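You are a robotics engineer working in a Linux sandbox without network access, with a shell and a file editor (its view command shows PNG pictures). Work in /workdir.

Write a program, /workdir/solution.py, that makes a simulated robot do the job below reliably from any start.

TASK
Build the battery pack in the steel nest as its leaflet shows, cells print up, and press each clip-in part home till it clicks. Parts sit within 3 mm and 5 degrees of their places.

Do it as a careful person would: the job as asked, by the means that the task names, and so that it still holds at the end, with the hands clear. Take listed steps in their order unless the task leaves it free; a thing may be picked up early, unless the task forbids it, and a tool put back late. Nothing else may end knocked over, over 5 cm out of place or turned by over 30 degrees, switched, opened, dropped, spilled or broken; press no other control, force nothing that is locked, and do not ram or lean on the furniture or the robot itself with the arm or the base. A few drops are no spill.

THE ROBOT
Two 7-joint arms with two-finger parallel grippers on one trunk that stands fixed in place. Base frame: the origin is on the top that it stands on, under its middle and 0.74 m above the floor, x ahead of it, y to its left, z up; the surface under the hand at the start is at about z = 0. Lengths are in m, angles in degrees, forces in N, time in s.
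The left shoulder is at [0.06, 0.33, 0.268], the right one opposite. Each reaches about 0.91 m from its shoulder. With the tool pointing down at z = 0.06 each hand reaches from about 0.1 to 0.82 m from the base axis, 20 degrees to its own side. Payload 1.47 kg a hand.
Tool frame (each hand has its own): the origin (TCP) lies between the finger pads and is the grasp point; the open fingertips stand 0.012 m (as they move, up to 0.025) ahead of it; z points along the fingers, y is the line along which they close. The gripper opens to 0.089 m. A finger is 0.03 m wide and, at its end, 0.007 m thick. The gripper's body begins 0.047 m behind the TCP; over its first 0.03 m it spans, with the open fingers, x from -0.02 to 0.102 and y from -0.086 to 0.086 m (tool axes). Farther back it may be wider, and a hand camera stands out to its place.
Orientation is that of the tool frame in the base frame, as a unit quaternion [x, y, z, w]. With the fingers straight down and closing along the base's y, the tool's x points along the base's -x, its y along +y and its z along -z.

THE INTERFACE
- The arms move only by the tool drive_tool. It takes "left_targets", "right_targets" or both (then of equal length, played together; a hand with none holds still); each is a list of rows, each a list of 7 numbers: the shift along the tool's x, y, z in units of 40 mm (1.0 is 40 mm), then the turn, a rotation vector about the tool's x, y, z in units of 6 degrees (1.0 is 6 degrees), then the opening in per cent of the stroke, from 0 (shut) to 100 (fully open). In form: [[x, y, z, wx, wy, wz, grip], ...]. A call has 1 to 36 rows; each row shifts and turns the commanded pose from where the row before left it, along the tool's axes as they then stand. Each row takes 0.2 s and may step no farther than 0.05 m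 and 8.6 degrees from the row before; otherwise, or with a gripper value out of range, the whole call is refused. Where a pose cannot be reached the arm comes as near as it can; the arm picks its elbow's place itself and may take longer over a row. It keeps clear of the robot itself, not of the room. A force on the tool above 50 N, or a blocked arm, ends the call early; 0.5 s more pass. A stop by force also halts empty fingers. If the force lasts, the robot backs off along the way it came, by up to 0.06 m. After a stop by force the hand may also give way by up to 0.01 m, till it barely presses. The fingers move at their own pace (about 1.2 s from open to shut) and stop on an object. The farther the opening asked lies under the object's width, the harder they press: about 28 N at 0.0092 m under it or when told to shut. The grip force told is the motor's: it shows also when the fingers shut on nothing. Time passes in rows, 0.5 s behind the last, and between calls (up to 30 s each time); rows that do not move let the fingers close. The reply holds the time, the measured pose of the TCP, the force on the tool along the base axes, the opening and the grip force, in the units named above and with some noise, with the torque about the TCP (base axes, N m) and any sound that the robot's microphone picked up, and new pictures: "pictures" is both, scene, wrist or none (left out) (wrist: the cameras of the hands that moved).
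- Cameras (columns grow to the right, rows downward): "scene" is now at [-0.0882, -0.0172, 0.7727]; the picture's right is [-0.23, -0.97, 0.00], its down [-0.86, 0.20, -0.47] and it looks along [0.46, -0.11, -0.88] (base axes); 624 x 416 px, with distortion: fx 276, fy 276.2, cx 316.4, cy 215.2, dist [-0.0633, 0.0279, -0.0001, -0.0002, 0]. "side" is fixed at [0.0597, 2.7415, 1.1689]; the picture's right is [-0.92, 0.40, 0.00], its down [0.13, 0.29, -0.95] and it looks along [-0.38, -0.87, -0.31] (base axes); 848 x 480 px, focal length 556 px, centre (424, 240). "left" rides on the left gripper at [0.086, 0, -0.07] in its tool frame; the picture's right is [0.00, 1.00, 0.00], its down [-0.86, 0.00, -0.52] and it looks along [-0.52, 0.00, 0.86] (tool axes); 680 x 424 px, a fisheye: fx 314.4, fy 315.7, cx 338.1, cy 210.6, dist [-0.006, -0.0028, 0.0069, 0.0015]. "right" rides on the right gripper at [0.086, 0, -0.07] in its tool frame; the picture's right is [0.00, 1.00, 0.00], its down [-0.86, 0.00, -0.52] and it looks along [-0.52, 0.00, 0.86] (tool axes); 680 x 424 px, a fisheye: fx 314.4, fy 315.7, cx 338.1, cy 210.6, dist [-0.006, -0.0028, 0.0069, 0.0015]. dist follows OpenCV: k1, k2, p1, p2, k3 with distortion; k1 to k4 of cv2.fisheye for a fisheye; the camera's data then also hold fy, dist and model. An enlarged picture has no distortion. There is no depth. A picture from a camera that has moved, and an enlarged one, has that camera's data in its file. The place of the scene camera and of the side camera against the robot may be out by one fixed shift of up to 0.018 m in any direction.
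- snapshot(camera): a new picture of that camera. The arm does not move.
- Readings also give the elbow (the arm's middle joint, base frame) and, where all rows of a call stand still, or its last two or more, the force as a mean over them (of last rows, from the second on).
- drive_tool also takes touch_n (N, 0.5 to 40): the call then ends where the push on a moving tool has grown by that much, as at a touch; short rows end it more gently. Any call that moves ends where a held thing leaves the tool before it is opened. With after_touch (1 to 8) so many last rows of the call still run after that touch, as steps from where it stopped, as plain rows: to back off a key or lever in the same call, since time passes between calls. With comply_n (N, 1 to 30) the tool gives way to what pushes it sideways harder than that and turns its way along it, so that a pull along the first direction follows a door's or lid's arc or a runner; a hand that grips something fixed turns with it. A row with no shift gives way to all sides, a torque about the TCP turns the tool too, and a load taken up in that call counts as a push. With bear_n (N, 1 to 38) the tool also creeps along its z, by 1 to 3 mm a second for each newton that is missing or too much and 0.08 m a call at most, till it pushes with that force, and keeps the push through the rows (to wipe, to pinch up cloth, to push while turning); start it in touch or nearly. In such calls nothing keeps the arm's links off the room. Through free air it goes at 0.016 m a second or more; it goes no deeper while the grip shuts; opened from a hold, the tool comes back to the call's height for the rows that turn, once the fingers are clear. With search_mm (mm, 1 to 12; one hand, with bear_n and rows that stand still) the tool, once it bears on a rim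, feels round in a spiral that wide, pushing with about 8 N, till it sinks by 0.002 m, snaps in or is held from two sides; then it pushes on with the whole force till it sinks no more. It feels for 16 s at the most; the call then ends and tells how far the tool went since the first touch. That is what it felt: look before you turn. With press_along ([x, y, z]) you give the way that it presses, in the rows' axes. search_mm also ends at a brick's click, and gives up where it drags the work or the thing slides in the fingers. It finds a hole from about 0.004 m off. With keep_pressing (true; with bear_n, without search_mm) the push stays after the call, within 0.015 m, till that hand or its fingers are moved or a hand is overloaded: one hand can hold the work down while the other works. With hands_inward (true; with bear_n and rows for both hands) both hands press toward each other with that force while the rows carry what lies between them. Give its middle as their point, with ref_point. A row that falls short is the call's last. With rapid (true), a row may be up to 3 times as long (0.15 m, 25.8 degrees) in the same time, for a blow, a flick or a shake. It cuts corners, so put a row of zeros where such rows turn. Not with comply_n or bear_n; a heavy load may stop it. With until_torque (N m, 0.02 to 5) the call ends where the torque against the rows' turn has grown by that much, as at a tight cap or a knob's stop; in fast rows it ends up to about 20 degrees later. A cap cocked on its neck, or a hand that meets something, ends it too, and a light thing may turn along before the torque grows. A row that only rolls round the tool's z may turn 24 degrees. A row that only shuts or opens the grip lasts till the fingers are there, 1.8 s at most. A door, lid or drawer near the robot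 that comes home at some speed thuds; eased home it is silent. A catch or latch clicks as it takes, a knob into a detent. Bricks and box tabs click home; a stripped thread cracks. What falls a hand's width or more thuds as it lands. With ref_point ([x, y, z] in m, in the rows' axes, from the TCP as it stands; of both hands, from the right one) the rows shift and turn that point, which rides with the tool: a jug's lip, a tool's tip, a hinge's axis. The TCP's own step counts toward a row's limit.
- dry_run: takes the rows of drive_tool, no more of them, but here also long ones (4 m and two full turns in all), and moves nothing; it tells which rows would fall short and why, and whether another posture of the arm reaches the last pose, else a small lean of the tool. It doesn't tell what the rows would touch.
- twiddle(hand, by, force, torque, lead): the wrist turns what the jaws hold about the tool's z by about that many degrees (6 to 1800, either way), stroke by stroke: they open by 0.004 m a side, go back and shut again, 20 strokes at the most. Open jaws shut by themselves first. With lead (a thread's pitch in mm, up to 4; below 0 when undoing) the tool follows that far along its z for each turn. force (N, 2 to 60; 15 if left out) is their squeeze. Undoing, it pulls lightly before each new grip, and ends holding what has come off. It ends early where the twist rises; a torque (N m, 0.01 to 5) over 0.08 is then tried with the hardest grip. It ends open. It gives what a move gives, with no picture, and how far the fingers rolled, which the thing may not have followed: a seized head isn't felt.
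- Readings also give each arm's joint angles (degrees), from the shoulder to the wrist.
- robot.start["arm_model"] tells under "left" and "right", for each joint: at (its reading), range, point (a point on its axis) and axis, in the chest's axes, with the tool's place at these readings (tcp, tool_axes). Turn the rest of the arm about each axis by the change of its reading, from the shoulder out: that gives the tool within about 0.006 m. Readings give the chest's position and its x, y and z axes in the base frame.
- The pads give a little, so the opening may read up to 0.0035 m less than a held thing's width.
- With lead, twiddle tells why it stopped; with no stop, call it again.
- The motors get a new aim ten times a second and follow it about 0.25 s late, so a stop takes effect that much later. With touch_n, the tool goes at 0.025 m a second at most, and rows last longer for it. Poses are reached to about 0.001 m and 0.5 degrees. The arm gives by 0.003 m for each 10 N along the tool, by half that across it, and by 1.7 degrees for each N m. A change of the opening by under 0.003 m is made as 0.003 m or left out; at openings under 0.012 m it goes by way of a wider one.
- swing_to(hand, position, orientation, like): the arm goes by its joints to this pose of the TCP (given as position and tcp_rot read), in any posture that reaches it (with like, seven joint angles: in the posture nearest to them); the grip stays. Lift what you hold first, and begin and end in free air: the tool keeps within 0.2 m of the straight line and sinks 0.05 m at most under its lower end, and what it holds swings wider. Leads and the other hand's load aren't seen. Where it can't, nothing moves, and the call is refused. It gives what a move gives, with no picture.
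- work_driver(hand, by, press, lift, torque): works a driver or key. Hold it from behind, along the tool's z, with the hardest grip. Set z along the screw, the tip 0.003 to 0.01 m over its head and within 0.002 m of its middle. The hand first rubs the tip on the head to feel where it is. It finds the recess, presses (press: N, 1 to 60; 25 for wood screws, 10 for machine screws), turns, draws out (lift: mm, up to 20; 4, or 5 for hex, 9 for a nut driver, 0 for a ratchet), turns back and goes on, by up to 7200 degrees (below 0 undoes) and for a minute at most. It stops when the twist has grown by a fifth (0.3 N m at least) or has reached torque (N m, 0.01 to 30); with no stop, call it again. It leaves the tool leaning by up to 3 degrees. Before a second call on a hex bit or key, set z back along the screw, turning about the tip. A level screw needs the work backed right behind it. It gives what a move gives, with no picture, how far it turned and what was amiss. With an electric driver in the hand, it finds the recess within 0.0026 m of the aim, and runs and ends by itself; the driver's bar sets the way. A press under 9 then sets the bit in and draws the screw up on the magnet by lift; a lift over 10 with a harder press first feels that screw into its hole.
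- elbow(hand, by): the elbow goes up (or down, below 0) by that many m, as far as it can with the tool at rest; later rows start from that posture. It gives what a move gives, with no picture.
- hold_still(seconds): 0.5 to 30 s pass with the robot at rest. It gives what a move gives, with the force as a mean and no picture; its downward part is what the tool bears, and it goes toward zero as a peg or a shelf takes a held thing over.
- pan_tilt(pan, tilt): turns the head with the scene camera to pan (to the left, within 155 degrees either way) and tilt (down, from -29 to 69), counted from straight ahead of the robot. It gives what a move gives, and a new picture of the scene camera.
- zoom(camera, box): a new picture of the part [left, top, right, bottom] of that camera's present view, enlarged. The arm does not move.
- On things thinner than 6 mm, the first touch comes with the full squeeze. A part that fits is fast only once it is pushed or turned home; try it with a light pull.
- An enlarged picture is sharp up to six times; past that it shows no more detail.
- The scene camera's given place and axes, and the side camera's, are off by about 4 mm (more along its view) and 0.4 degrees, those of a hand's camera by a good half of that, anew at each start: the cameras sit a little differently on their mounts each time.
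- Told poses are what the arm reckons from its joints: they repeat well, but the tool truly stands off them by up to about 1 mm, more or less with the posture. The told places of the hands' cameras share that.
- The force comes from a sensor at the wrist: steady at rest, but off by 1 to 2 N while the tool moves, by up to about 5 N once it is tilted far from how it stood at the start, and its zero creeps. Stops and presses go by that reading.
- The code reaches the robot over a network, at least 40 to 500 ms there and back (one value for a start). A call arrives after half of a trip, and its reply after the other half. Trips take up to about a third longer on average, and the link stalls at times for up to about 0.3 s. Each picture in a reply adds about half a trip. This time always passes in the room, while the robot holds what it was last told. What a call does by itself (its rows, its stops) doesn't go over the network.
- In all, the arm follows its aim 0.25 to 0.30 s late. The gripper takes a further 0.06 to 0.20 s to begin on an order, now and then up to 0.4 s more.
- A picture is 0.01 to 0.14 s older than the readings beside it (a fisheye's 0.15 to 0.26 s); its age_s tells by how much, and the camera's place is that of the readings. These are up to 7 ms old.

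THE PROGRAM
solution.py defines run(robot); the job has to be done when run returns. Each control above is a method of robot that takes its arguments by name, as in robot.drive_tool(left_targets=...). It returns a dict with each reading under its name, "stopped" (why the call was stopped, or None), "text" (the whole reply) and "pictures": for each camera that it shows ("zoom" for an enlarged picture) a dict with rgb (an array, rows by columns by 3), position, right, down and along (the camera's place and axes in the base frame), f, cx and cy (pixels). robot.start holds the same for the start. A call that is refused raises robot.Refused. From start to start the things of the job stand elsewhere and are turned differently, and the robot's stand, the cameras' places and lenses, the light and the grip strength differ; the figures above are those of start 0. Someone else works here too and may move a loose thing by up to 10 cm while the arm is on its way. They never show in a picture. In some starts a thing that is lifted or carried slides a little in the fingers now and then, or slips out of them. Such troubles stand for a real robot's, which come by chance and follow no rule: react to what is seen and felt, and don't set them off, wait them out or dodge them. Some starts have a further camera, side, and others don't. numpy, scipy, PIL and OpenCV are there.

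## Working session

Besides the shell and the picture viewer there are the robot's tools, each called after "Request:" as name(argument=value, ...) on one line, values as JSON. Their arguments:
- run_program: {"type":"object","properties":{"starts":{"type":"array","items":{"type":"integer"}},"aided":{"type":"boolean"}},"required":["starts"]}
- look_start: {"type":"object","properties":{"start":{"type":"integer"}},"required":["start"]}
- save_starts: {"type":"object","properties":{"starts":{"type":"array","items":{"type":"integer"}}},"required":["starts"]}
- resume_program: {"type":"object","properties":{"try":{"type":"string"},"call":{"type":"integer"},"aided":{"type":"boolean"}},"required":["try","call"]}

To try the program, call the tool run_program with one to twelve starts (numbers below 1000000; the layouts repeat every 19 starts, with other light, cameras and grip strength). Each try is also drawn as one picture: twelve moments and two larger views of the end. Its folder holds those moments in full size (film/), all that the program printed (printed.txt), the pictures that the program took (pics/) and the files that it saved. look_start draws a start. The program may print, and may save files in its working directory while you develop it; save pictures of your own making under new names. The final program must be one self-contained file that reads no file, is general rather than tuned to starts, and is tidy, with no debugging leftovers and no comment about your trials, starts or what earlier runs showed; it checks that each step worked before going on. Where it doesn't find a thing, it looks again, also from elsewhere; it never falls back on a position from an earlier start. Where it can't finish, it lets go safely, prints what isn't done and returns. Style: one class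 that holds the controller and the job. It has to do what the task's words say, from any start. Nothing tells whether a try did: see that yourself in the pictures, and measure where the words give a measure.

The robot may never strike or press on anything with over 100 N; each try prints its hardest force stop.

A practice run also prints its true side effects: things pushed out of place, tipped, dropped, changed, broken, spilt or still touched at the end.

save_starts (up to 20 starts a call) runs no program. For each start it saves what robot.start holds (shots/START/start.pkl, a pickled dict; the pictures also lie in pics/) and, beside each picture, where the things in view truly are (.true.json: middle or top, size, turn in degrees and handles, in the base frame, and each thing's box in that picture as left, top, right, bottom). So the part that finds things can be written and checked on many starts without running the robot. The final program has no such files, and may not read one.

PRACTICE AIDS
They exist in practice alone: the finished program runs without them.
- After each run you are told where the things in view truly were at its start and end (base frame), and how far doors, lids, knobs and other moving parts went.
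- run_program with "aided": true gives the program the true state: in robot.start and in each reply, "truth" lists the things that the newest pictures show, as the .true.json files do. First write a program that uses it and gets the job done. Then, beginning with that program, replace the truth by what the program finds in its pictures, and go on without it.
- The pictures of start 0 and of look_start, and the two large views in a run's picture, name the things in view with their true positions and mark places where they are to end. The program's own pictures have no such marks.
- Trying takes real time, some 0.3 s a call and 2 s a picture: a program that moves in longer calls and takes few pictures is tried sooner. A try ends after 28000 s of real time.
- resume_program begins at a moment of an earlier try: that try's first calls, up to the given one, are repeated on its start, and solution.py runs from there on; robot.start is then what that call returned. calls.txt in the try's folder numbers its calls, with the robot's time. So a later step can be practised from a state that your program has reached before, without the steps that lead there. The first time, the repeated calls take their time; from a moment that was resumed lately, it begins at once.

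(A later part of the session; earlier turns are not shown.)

```bash
cd /workdir; ls -la . dev dev/src runs; cat dev/base0.py
```

```text
.:
total 36
drwxr-xr-x  7 agent agent 4096 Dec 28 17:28 .
drwxr-xr-x 22 root  root  4096 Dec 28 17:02 ..
drwxr-xr-x  3 agent agent 4096 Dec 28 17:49 dev
drwxr-xr-x  2 agent agent 4096 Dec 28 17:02 pics
drwxr-xr-x  7 agent agent 4096 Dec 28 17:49 runs
drwxr-xr-x 21 agent agent 4096 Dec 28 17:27 shots
-rw-r--r--  1 agent agent 5968 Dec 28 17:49 solution.py
drwxr-xr-x  3 agent agent 4096 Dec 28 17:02 start0

dev:
total 86896
drwxr-xr-x 3 agent agent     4096 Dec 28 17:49 .
drwxr-xr-x 7 agent agent     4096 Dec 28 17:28 ..
-rw-r--r-- 1 agent agent  1451265 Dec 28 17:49 a.png
-rw-r--r-- 1 agent agent  1323371 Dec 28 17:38 b.png
-rw-r--r-- 1 agent agent     4158 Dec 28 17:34 base0.py
-rw-r--r-- 1 agent agent     4271 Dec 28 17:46 bundle.py
-rw-r--r-- 1 agent agent     4450 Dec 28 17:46 core0.py
-rw-r--r-- 1 agent agent 79119052 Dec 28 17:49 fit1.pkl
-rw-r--r-- 1 agent agent     1937 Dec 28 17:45 fit1.py
-rw-r--r-- 1 agent agent      306 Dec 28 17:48 fit2.py
-rw-r--r-- 1 agent agent      580 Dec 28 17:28 lst.py
-rw-r--r-- 1 agent agent  4425307 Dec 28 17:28 m0.png
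-rw-r--r-- 1 agent agent  2569986 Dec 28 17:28 m1.png
-rw-r--r-- 1 agent agent      711 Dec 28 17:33 mlog.py
-rw-r--r-- 1 agent agent     4612 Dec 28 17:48 models0.py
-rw-r--r-- 1 agent agent      307 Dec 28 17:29 mont.py
-rw-r--r-- 1 agent agent      548 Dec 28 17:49 r3.py
-rw-r--r-- 1 agent agent     1399 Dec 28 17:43 rect.py
-rw-r--r-- 1 agent agent      907 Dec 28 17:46 rect2.py
drwxr-xr-x 2 agent agent     4096 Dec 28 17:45 src

dev/src:
total 8
drwxr-xr-x 2 agent agent 4096 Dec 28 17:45 .
drwxr-xr-x 3 agent agent 4096 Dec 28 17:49 ..

runs:
total 28
drwxr-xr-x 7 agent agent 4096 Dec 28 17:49 .
drwxr-xr-x 7 agent agent 4096 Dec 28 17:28 ..
drwxr-xr-x 4 agent agent 4096 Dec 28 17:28 002_start0
drwxr-xr-x 4 agent agent 4096 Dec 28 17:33 003_start0
drwxr-xr-x 4 agent agent 4096 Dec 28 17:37 004_start0
drwxr-xr-x 4 agent agent 4096 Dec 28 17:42 005_start1
drwxr-xr-x 4 agent agent 4096 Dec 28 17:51 006_start0
import numpy as np, pickle, os, time
from scipy.spatial.transform import Rotation as Rot
def pose(p,R):
    T=np.eye(4);T[:3,:3]=R;T[:3,3]=p;return T
def rz(a): return Rot.from_euler('z',a,degrees=True).as_matrix()
def ry(a): return Rot.from_euler('y',a,degrees=True).as_matrix()
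def rx(a): return Rot.from_euler('x',a,degrees=True).as_matrix()
DOWN=np.diag([-1.,1,-1])
def project(p,X):
    R=np.array([p['right'],p['down'],p['along']]);c=(np.atleast_2d(X)-p['position'])@R.T
    if p.get('model')=='fisheye':
        r=np.hypot(c[:,0],c[:,1]);t=np.arctan2(r,c[:,2]);k=p['dist']
        td=t*(1+k[0]*t**2+k[1]*t**4+k[2]*t**6+k[3]*t**8);s=td/np.maximum(r,1e-9)
        return np.c_[p['f']*c[:,0]*s+p['cx'],p['fy']*c[:,1]*s+p['cy']]
    return np.c_[p['f']*c[:,0]/c[:,2]+p['cx'],p['f']*c[:,1]/c[:,2]+p['cy']]
class B:
    def __init__(s,robot):
        s.r=robot;s.last=robot.start;s.grip={'left':100,'right':100};s.log=[]
    def T(s,h): return pose(s.last[h+'_position'],Rot.from_quat(s.last[h+'_tcp_rot']).as_matrix())
    def take(s,r):
        if 'left_position' in r: s.last=r
        return r
    def rows(s,A,Bt,g,step=0.04,turn=8):
        rv=Rot.from_matrix(A[:3,:3].T@Bt[:3,:3]).as_rotvec();d=Bt[:3,3]-A[:3,3]
        n=int(max(1,np.ceil(np.linalg.norm(d)/step),np.ceil(np.degrees(np.linalg.norm(rv))/turn)))
        out=[];R=A[:3,:3]
        for i in range(n):
            out.append([*(R.T@d/n/0.04),*(np.degrees(rv)/n/6),g]);R=R@Rot.from_rotvec(rv/n).as_matrix()
        return [[float(v) for v in r] for r in out]
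    def move(s,h,T,g=None,step=0.04,**kw):
        if g is not None: s.grip[h]=g
        rows=s.rows(s.T(h),T,s.grip[h],step)
        for i in range(0,len(rows),36): r=s.take(s.r.drive_tool(**{h+'_targets':rows[i:i+36]},**kw))
        return r
    def swing(s,h,T,**kw):
        return s.take(s.r.swing_to(hand=h,position=T[:3,3].tolist(),orientation=Rot.from_matrix(T[:3,:3]).as_quat().tolist(),**kw))
    def viewpose(s,X,yaw,tilt,dist):
        R=rz(yaw)@ry(tilt)@DOWN
        along=R@np.array([-0.517,0,0.856]);cam=np.array(X)-along*dist
        return pose(cam-R@np.array([0.086,0,-0.07]),R)
    def shot(s,h,X,half,tag=''):
        T=s.T(h);R=T[:3,:3]
        p=dict(position=T[:3,3]+R@[0.086,0,-0.07],right=R@[0,1,0],down=R@[-0.856,0,-0.517],along=R@[-0.517,0,0.856],f=314.4,fy=315.7,cx=338.1,cy=210.6,dist=[-0.006,-0.0028,0.0069,0.0015],model='fisheye')
        u,v=project(p,X)[0];w=half/np.linalg.norm(np.array(X)-p['position'])*314;hh=w*424/680
        r=s.r.zoom(camera=h,box=[float(max(0,u-w)),float(max(0,v-hh)),float(min(680,u+w)),float(min(424,v+hh))])
        z=r['pictures']['zoom'];s.log.append(dict(tag=tag,hand=h,T=T,pic=z,X=X,opening=s.last[h+'_opening'],q=s.last[h+'_joint angles']));return r
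    def save(s): pickle.dump(s.log,open('log.pkl','wb'))
    def fk(s,h,q):
        m=s.r.start['arm_model'][h];R=np.eye(3);t=np.zeros(3);pts=[];ax=[]
        for p,a,d in zip(m['point'],m['axis'],np.radians(np.array(q)-m['at'])):
            p=np.array(p);a=np.array(a)/np.linalg.norm(a);pts.append(R@p+t);ax.append(R@a)
            Q=Rot.from_rotvec(a*d).as_matrix();t=t+R@(p-Q@p);R=R@Q
        c=np.array(s.r.start['chest position'])
        return pose(R@m['tcp']+t+c,R@np.array(m['tool_axes']).T),np.array(pts)+c,np.array(ax)
    def ik(s,h,T,q0):
        q=np.array(q0,float);rg=np.array(s.r.start['arm_model'][h]['range'])
        for it in range(80):
            F,p,a=s.fk(h,q);e=np.r_[T[:3,3]-F[:3,3],0.3*Rot.from_matrix(T[:3,:3]@F[:3,:3].T).as_rotvec()]
            J=np.r_[np.cross(a,F[:3,3]-p).T,0.3*a.T];Ji=J.T@np.linalg.inv(J@J.T+1e-4*np.eye(6))
            g=np.zeros(7);g[2]=-np.radians(q[2])*0.3;g[4]=-np.radians(q[4])*0.1
            dq=Ji@e+((np.eye(7)-Ji@J)@g if it<60 else 0);dq*=min(1,0.4/np.abs(dq).max());q=q+np.degrees(dq)
            q[6]=(q[6]+180)%360-180
            q=np.clip(q,rg[:,0]+2,rg[:,1]-2)
        return q,np.linalg.norm(e)
    def go(s,h,T):
        sh=np.array([0.06,0.33 if h=='left' else -0.33]);d=T[:2,3]-sh;az=np.degrees(np.arctan2(d[1],d[0]))
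        q,e=s.ik(h,T,[-az if h=='left' else az,0,0,120,0,60,0])
        return s.swing(h,T,like=[float(v) for v in q]),q,e
```

```bash
cd /workdir; cat dev/core0.py dev/models0.py
```

```text
import numpy as np, cv2
from scipy.spatial.transform import Rotation as Rot
MM=1e-3
FACES=np.array([[0,2,3,1],[4,5,7,6],[0,1,5,4],[2,6,7,3],[0,4,6,2],[1,3,7,5]])
EDGES=[(a,b,i,j) for i in range(6) for j in range(i) for s in [sorted(set(FACES[i])&set(FACES[j]))] if len(s)==2 for a,b in [s]]
def solid(mat,x,y,z,inset=(0,0,0,0),bevel=0.,edges=True):
    x,y=sorted(x),sorted(y)
    c=[[x[i],y[j],z[0]] for j in (0,1) for i in (0,1)]
    xt=(x[0]+inset[0],x[1]-inset[1]);yt=(y[0]+inset[2],y[1]-inset[3])
    c+=[[xt[i],yt[j],z[1]] for j in (0,1) for i in (0,1)]
    return dict(material=mat,corners=np.array(c,float)*MM,bevel=bevel*MM,edges=edges)
def mirror(s,axis):
    c=s['corners'].copy();c[:,axis]*=-1
    return dict(s,corners=c[np.arange(8)^(1<<axis)])
def both(ss,axis=1): return ss+[mirror(s,axis) for s in ss]
def frame(mat,cx,ox,oy,ix,iy,z0,z1,z2,lead):
    out=[]
    for za,zb,l in ((z0,z1,0),(z1,z2,lead)):
        if zb-za<1e-6: continue
        out+=both([solid(mat,(cx-ox,cx+ox),(iy,oy),(za,zb),(0,0,l,0))])
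        out+=[solid(mat,(cx-ox,cx-ix),(-oy,oy),(za,zb),(0,l,0,0)),solid(mat,(cx+ix,cx+ox),(-oy,oy),(za,zb),(l,0,0,0))]
    return out
def planes_of(C):
    q=C[:,FACES];n=np.cross(q[:,:,2]-q[:,:,0],q[:,:,3]-q[:,:,1]);n/=np.linalg.norm(n,axis=2,keepdims=True)+1e-15
    return np.concatenate([n,-(n*q.mean(2)).sum(2,keepdims=True)],2)
def depth(planes,P):
    return (P@planes[...,:3].reshape(-1,3).T+planes[...,3].ravel()).reshape(len(P),-1,6).max(2)
def build(solids,step):
    C=np.array([s['corners'] for s in solids]);pl=planes_of(C);rec=[]
    for k,s in enumerate(solids):
        if not s['edges']: continue
        for a,b,i,j in EDGES:
            L=np.linalg.norm(C[k,b]-C[k,a])
            if L<1.2*MM: continue
            n=max(1,int(round(L/step)))
            rec+=[(k,a,b,i,j,(t+.5)/n) for t in range(n)]
    rec=np.array(rec);sh=dict(rec=rec,bevels=np.array([s['bevel'] for s in solids]));sh.update(regen(sh,C))
    P,n1,n2,t=sh['P'],sh['n1'],sh['n2'],sh['t']
    u1=np.cross(t,n1);u1*=-np.sign((u1*n2).sum(1))[:,None];u2=np.cross(t,n2);u2*=-np.sign((u2*n1).sum(1))[:,None]
    e=0.1*MM;ins=lambda Q: depth(pl,Q).min(1)<0
    cov1=ins(P+e*(2*u1+n1));cov2=ins(P+e*(2*u2+n2));ext1=ins(P-e*(2*u1+0.3*n1));ext2=ins(P-e*(2*u2+0.3*n2))
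    over1=ins(P+e*(-2*u1+0.3*n1));over2=ins(P+e*(-2*u2+0.3*n2))
    drop=(cov1&cov2)|(~cov1&ext1&~over1)|(~cov2&ext2&~over2)
    sh['rec']=rec[~drop];sh.update(regen(sh,C));sh['sunk']=(cov1|cov2)[~drop]
    return sh
def regen(sh,C):
    r=sh['rec'];k,a,b,i,j=r[:,:5].astype(int).T;pl=planes_of(C);d=C[k,b]-C[k,a]
    return dict(C=C,planes=pl,P=C[k,a]+d*r[:,5:],t=d/np.linalg.norm(d,axis=1,keepdims=True),n1=pl[k,i,:3],n2=pl[k,j,:3],bevel=sh['bevels'][k])
def blocked(planes,P,eye):
    n=planes[...,:3].reshape(-1,3);S=len(planes)
    a=(P@n.T+planes[...,3].ravel()).reshape(-1,S,6)+2e-5;b=((eye-P)@n.T).reshape(-1,S,6)
    t=-a/np.where(np.abs(b)<1e-12,1e-12,b)
    t0=np.where(b<0,t,0).max(2);t1=np.where(b>=0,t,1).min(2)
    return (np.maximum(t0,0)<np.minimum(t1,1)-1e-4).any(1)
def seen_points(sh,eye):
    P,n1,n2=sh['P'],sh['n1'],sh['n2'];v=eye-P;v/=np.linalg.norm(v,axis=1,keepdims=True)
    f1,f2=(v*n1).sum(1),(v*n2).sum(1);sil=f1*f2<0
    m=np.cross(sh['t'],v);m/=np.linalg.norm(m,axis=1,keepdims=True)+1e-9;m*=np.sign((m*(n1+n2)).sum(1))[:,None]
    mid=(n1+n2)/np.linalg.norm(n1+n2,axis=1,keepdims=True)
    return P+sh['bevel'][:,None]*(np.where(sil[:,None],m,mid)-n1-n2),np.maximum(f1,f2)>0.03,sil
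def campose(p):
    R=np.array([p['right'],p['down'],p['along']]).T;u,_,vt=np.linalg.svd(R);T=np.eye(4);T[:3,:3]=u@vt;T[:3,3]=p['position'];return T
def expm(d):
    T=np.eye(4);T[:3,:3]=Rot.from_rotvec(d[3:]).as_matrix();T[:3,3]=d[:3];return T
def proj(p,M,P):
    c=P@M[:3,:3].T+M[:3,3];return c[:,:2]/c[:,2:]*p['f']+[p['cx']-.5,p['cy']-.5]
def profile(p,uv,nrm,step,R=7):
    img=cv2.GaussianBlur(np.sqrt(p['rgb'].astype(np.float32)/255+0.002),(0,0),max(0.8,0.6*step))
    k=np.arange(-R-2,R+3)*step;tan=nrm[:,::-1]*[1,-1];acc=0
    for s in (-2.,0,2.):
        q=(uv[:,None]+k[None,:,None]*nrm[:,None]+s*step*tan[:,None]).astype(np.float32)
        acc=acc+cv2.remap(img,q[...,0],q[...,1],cv2.INTER_LINEAR,borderMode=cv2.BORDER_REPLICATE)
    g=np.linalg.norm(acc[:,2:]-acc[:,:-2],axis=2)/3
    a,b,c=g[:,:-2],g[:,1:-1],g[:,2:];peak=(b>=a)&(b>c)
    pos=k[2:-2]+step*np.clip(0.5*(a-c)/np.minimum(a-2*b+c,-1e-9),-.5,.5)
    return pos,peak*b**2/(b**2+0.025**2)
from core0 import *
def chassis(d):
    s=[solid('black',(-d['L'],d['L']),(-d['W'],d['W']),(0,d['h']),bevel=0.6)]
    h,z1,z2=d['h'],d['z1'],d['z2'];yi,yo=d['yi'],d['yo'];a,b=d['a'],d['b']
    for x in ((d['x0'],d['x1']),(d['x2'],d['x3'])):
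        s+=both([solid('black',x,(yi,yo),(h,z1)),solid('black',x,(yi,yo),(z1,z2),(a,a,a,a))])
    s+=[solid('black',(d['e0'],d['e1']),(-yo,yo),(h,z1)),solid('black',(d['e0'],d['e1']),(-yo,yo),(z1,z2),(b,b,b,b))]
    s+=both([solid('black',(d['f0'],d['f1']),(d['fy'],yo),(h,z1)),solid('black',(d['f0'],d['f1']),(d['fy'],yo),(z1,z2),(b,b,b,b))])
    s+=frame('black',d['cx'],d['ox'],d['oy'],d['ix'],d['iy'],h,d['fz1'],d['fz2'],d['lead'])
    s+=both([solid('black',(d['p0'],d['p1']),(d['py'],yo),(h,d['pz1'])),solid('black',(d['p0'],d['p1']),(d['py'],yo),(d['pz1'],d['pz2']),(1,1,1,1))])
    return s
D_chassis=dict(L=73,W=27,h=7,z1=27,z2=30,yi=18.5,yo=23.7,a=1.1,b=1.,x0=-67,x1=-55,x2=-3,x3=9.5,e0=-69.7,e1=-66.7,f0=10.4,f1=13.4,fy=12,cx=21.8,ox=8,oy=17,ix=5.3,iy=14.3,fz1=8,fz2=10,lead=1.1,p0=66.7,p1=69.7,py=20.7,pz1=13,pz2=16)
def cover(d):
    L,W,H=d['L'],d['W'],d['H']
    s=both([solid('yellow',(-L,L),(d['hy'],W),(H-3,H))])+[solid('yellow',(-L,d['h0']),(-W,W),(H-3,H)),solid('yellow',(d['h1'],L),(-W,W),(H-3,H))]
    s+=frame('yellow',0,L,W,L-3,W-3,0,H-3,H-3,0)
    s+=[solid('label',(d['l0'],d['l1']),(-d['ly'],d['ly']),(H,H+.15))]
    return s
D_cover=dict(L=73,W=27,H=30,h0=46,h1=60,hy=12,l0=-66,l1=22,ly=22)
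def nest(d):
    s=[solid('steel',(-d['L'],d['L']),(-d['W'],d['W']),(0,d['h']),bevel=0.6)];h,z1,z2,a=d['h'],d['z1'],d['z2'],d['a']
    s+=both([solid('white',(d['e0'],d['e1']),(-d['ey'],d['ey']),(h,z1)),solid('white',(d['e0'],d['e1']),(-d['ey'],d['ey']),(z1,z2),(a,a,a,a))],0)
    s+=both(both([solid('white',(d['x0'],d['x1']),(d['y0'],d['y1']),(h,z1)),solid('white',(d['x0'],d['x1']),(d['y0'],d['y1']),(z1,z2),(a,a,a,a))],0))
    return s
D_nest=dict(L=88,W=42,h=12,z1=16,z2=20,a=1.5,e0=73.5,e1=80.5,ey=18,x0=48,x1=68,y0=27.5,y1=34.5)
def cell(d):
    s=[solid('blue',(-d['L'],d['L']),(-d['W'],d['W']),(0,d['H']),bevel=1.2)]
    s+=[solid('amber',(d['s0'],d['s1']),(-d['sy'],d['sy']),(d['H'],d['H']+.1))]
    s+=both([solid('metal',(d['L'],d['t1']),(d['ty0'],d['ty1']),(d['tz']-.15,d['tz']+.15))])
    return s
D_cell=dict(L=38,W=18,H=10,s0=31,s1=37,sy=17,t1=44,ty0=4,ty1=10,tz=5)
def pad(d): return [solid('pink',(-d['L'],d['L']),(-d['W'],d['W']),(0,d['H']),bevel=0.3)]
D_pad=dict(L=38,W=18,H=4)
def cap(d): return [solid('orange',(-d['L'],d['L']),(-d['W'],d['W']),(0,d['H']),bevel=0.3)]
D_cap=dict(L=9,W=14,H=11)
def fuse(d):
    return [solid('red',(-d['L'],d['L']),(-d['W'],d['W']),(d['z'],d['H']),bevel=0.5)]+both([solid('metal',(-.4,.4),(d['y0'],d['y1']),(0,d['z']))])
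D_fuse=dict(L=2.5,W=9.5,H=18,z=6.5,y0=2,y1=7)
def block(d):
    L,W,H,a,b=d['L'],d['W'],d['H'],d['a'],d['b']
    s=[solid('black',(-L+a,L-a),(-W+a,W-a),(0,d['z0']),(-a,)*4),solid('black',(-L,L),(-W,W),(d['z0'],d['z1'])),solid('black',(-L,L),(-W,W),(d['z1'],H),(b,)*4)]
    s+=both([solid('gold',(d['g0'],d['g1']),(y-d['gw'],y+d['gw']),(H,H+.1)) for y in (d['gp']/2,d['gp']*1.5)])
    return s
D_block=dict(L=6,W=11,H=33,a=1,b=1,z0=2,z1=31,g0=-3.5,g1=3.5,gw=1.6,gp=4.6)
def bridge(d):
    L,W,H,a=d['L'],d['W'],d['H'],d['a']
    s=[solid('white',(-L+a,L-a),(-W+a,W-a),(0,d['z0']),(-a,)*4),solid('white',(-L,L),(-W,W),(d['z0'],H))]
    s+=both([solid('copper',(d['g0'],d['g1']),(d['y0'],d['y1']),(H,H+.1))])
    return s
D_bridge=dict(L=5,W=14,H=23,a=1,z0=2,g0=-3,g1=3,y0=3.5,y1=9.5)
def board(d):
    h=d['h'];s=[solid('green',(-d['L'],d['L']),(-d['W'],d['W']),(0,h))]
    s+=frame('white',d['cx'],d['ox'],d['oy'],d['ix'],d['iy'],h,d['z1'],d['z2'],d['lead'])
    s+=frame('black',d['fx'],d['fox'],d['foy'],d['fix'],d['fiy'],h,d['fz1'],d['fz2'],d['flead'])
    return s
D_board=dict(L=17,W=20.5,h=1.6,cx=8.3,ox=8.8,oy=13.8,ix=6.3,iy=11.3,z1=4.6,z2=6.6,lead=1.1,fx=-9,fox=4.3,foy=11,fix=0.8,fiy=7.5,fz1=8,fz2=10,flead=1.1)
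D_chassis.update(h=8,z1=28,fz1=9,fz2=11.3,cx=22.4,e0=-69.5,x1=-54,x2=-2,x3=10.5,f0=10.5,f1=14,yo=24,p0=67,p1=70.5,py=21,pz1=14)
D_cover.update(H=29.5,h0=49.4,h1=62.6,hy=11.6,l0=-61,l1=29,ly=20)
D_nest.update(h=14,z1=16.5,z2=20)
D_bridge.update(g0=0.4,g1=5)
def bholder(d): return frame('grey',0,d['ox'],d['oy'],d['ix'],d['iy'],0,d['z'],d['z'],0)
D_bholder=dict(ox=9.5,oy=14.5,ix=6.5,iy=11.5,z=6)
def fholder(d): return frame('grey',0,d['ox'],d['oy'],d['ix'],d['iy'],0,d['z'],d['z'],0)
D_fholder=dict(ox=5,oy=12,ix=1,iy=7.5,z=7)
def bars(d): return both([solid('grey',(d['x0'],d['x1']),(-d['y'],d['y']),(0,d['z']))],0)
D_bars=dict(x0=22.5,x1=27.5,y=15,z=8)
```

```bash
cd /workdir; cat dev/bundle.py; cat dev/lst.py; cat dev/mlog.py; cat dev/rect2.py
```

```text
import sys,json;sys.path.insert(0,'/workdir/dev')
from rect import load,tile,pose,rz,rx,ry
from core0 import *
import models0 as M
def bundle(objs,cal,sched,verbose=True):
    """objs: dict(name,T,views[(entry,calkey)],free[list]); cal: {key:6vec}"""
    for step_mm,sig,free_on in sched:
        rows=[];off=0;idx={}
        for k in cal: idx[k]=off;off+=6
        for o in objs: o['i']=off;off+=6
        pidx={};vidx={}
        for o in objs:
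            for e,ck in o['views']: vidx[id(e)]=off;off+=3;e.setdefault('off',np.zeros(3))
        for o in objs:
            for n in (o['free'] if free_on else []):
                if (o['name'],n) not in pidx: pidx[o['name'],n]=off;off+=1
        for o in objs:
            fn=getattr(M,o['name']);d=getattr(M,'D_'+o['name']);sh=build(fn(d),o.get('step',1.)*MM)
            pert={n:dict(sh,**regen(sh,np.array([s['corners'] for s in fn(dict(d,**{n:d[n]+0.01}))]))) for n in (o['free'] if free_on else [])}
            for e,ck in o['views']:
                p=e['pic'];Cw=pose(e['off'],np.eye(3))@campose(p)@cal[ck];Mx=np.linalg.inv(Cw)@o['T'];eye=np.linalg.inv(Mx)[:3,3]
                Q,ok,sil=seen_points(sh,eye);ok&=~blocked(sh['planes'],sh['P'],eye);uv=proj(p,Mx,Q)
                ok&=(uv>10).all(1)&(uv<670).all(1)
                wz=(sh['P']@o['T'][2,:3]+o['T'][2,3]);ok&=sil|~sh['sunk']|True
                Q=Q[ok];uv=uv[ok];t=proj(p,Mx,Q+1e-4*sh['t'][ok])-uv;n=t[:,::-1]*[1,-1];n/=np.linalg.norm(n,axis=1,keepdims=True)
                ppm=p['f']/np.linalg.norm(eye)*MM;st=max(0.7,step_mm*ppm);pos,w=profile(p,uv,n,st)
                J=np.zeros((len(Q),off),np.float32)
                for a in range(3): J[:,vidx[id(e)]+a]=((proj(p,np.linalg.inv(pose(np.eye(3)[a]*1e-5,np.eye(3))@Cw)@o['T'],Q)-uv)*n).sum(1)/1e-5
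                for a in range(6):
                    dd=np.zeros(6);dd[a]=1e-5
                    J[:,idx[ck]+a]=((proj(p,np.linalg.inv(Cw@expm(dd))@o['T'],Q)-uv)*n).sum(1)/1e-5
                    J[:,o['i']+a]=((proj(p,Mx@expm(dd),Q)-uv)*n).sum(1)/1e-5
                for nm,s2 in pert.items(): J[:,pidx[o['name'],nm]]=((proj(p,Mx,seen_points(s2,eye)[0][ok])-uv)*n).sum(1)/1e-5
                import scipy.sparse as sp;rows.append((sp.csr_matrix(J.astype(float)/st),pos/st,w,o,e,uv,n,st,ppm))
        J=sp.vstack([r[0] for r in rows]).tocsr();pos=np.concatenate([r[1] for r in rows]);w=np.concatenate([r[2] for r in rows]);x=np.zeros(off)
        pr=np.full(off,1/(3e-3)**2)
        for k in list(idx.values()): pr[k+3:k+6]=1/0.01**2
        for o in objs: pr[o['i']:o['i']+3]=1/0.01**2;pr[o['i']+3:o['i']+6]=1/0.1**2
        for k in pidx.values(): pr[k]=1/(0.3e-3)**2
        x0=np.zeros(off)
        for r in rows: k=vidx[id(r[4])];pr[k:k+3]=1/(0.03e-3)**2;x0[k:k+3]=-r[4]['off']
        for s in np.geomspace(sig,1.,8):
            ww=w*np.exp(-0.5*((pos-(J@x)[:,None])/s)**2);tot=ww.sum(1);tg=(ww*pos).sum(1)/(tot+1e-9);wt=tot/(tot+0.2)/s**2
            x=np.linalg.solve((J.T@sp.diags(wt)@J).toarray()+np.diag(pr),J.T@(wt*tg)+pr*x0)
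        for r in rows: k=vidx[id(r[4])];r[4]['off']=r[4]['off']+x[k:k+3]
        for k in cal: cal[k]=cal[k]@expm(x[idx[k]:idx[k]+6])
        for o in objs: o['T']=o['T']@expm(x[o['i']:o['i']+6])
        for (nm,n),k in pidx.items(): getattr(M,'D_'+nm)[n]+=x[k]/MM
    if verbose:
        print('view offsets rms',np.sqrt(np.mean([r[4]['off']**2 for r in rows],0))*1e3)
        for k in cal: print(k,np.round(cal[k][:3,3]*1e3,2),np.round(Rot.from_matrix(cal[k][:3,:3]).as_rotvec(degrees=True),3))
        for o in objs: print(o['name'],np.round(o['T'][:3,3]*1e3,1),np.round(Rot.from_matrix(o['T'][:3,:3]).as_euler('ZYX',degrees=True),2),{k:round(float(getattr(M,'D_'+o['name'])[k]),2) for k in o['free']})
    return rows
def overlay(row,sc=1,gam=0.7,crop=True):
    J,pos,w,o,e,uv,n,st,ppm=row;im=(255*(e['pic']['rgb']/255.)**gam).astype(np.uint8)
    lo=np.maximum(uv.min(0)-15,0).astype(int);hi=(uv.max(0)+15).astype(int);im=im[lo[1]:hi[1],lo[0]:hi[0]]
    sc=sc/max(im.shape);im=cv2.resize(im,None,fx=sc,fy=sc,interpolation=cv2.INTER_CUBIC)
    sup=(w*np.exp(-0.5*pos**2/1.5**2)).sum(1)
    for q,s in zip((uv-lo+.5)*sc-.5,sup): cv2.circle(im,(int(q[0]*16),int(q[1]*16)),12,(0,255,255) if s>0.25 else (255,0,255),-1,cv2.LINE_AA,4)
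    return im
import json,glob
for s in range(19):
    th={}
    for c in ['scene','left','right','side']:
        try: d=json.load(open(f'shots/{s}/pics/000_{c}.true.json'))
        except: continue
        for t in d['things']:
            th[(t['name'],tuple(t['centre']))]=t
    print('---',s)
    for k,t in th.items():
        print('  ',t['name'],t['centre'],t.get('size'),'yaw',t.get('yaw'),'tilt',t.get('tilt'),t.get('foot_top_z'), {a:b for a,b in t.items() if a not in('name','centre','size','yaw','tilt','foot_top_z','box','corners','own_corners','lies_open','neck','top_z')} or '')
import sys,pickle,numpy as np,cv2
from PIL import Image
log=pickle.load(open(sys.argv[1]+'/log.pkl','rb'))
idx=eval(sys.argv[2]); n=int(sys.argv[3]); sc=float(sys.argv[4]) if len(sys.argv)>4 else 1; gam=float(sys.argv[5]) if len(sys.argv)>5 else 1
ims=[]
for i in idx:
    e=log[i];im=e['pic']['rgb']; im=(255*(im/255.)**gam).astype(np.uint8)
    im=cv2.resize(im,None,fx=sc,fy=sc,interpolation=cv2.INTER_AREA)
    cv2.putText(im,f"{i} {e['tag']} f{e['pic']['f']:.0f}",(4,14),0,0.5,(255,255,0),1);ims.append(Image.fromarray(im))
w=max(i.width for i in ims); h=max(i.height for i in ims)
W=Image.new('RGB',(w*n,h*((len(ims)+n-1)//n)))
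for k,i in enumerate(ims): W.paste(i,((k%n)*w,(k//n)*h))
W.save('dev/a.png')
import pickle,cv2
from rect import *
from core0 import campose
objs,cal,D=pickle.load(open('fit1.pkl','rb'))
O={o['name']:o for o in objs}
def P(e,ck):
    p=dict(e['pic']);C=pose(e['off'],np.eye(3))@campose(p)@cal[ck];p.update(position=C[:3,3],right=C[:3,0],down=C[:3,1],along=C[:3,2]);return p
def R(n,i,*a,**k): return rect(P(*O[n]['views'][i]),O[n]['T'],*a,**k)
if __name__=='__main__':
    X,Y,Z=np.eye(3);L5=load('005_start1')
    ims=[R('board',0,[0,0,1.4],X,Y,(-21,21),(-23,23),10,5),R('chassis',5,[0,0,11.],X,Y,(28,75),(-28,28),8.3,5,0.5),R('cover',0,[0,0,29.3],X,Y,(15,76),(-30,30),7.6,5),R('cover',0,[0,0,29.3],X,Y,(-76,-15),(-30,30),7.6,5),
     R('chassis',6,[0,17,0],X,Z,(28,75),(0,30),10,5,0.5),R('bridge',5,[0,0,22.5],Y,X,(-16,16),(-8,8),14,2),cv2.resize(L5[7]['pic']['rgb'][470:170:-1,460:160:-1],(465,465)),cv2.resize(L5[9]['pic']['rgb'][470:170:-1,520:220:-1],(465,465))]
    tile(ims,4)
```

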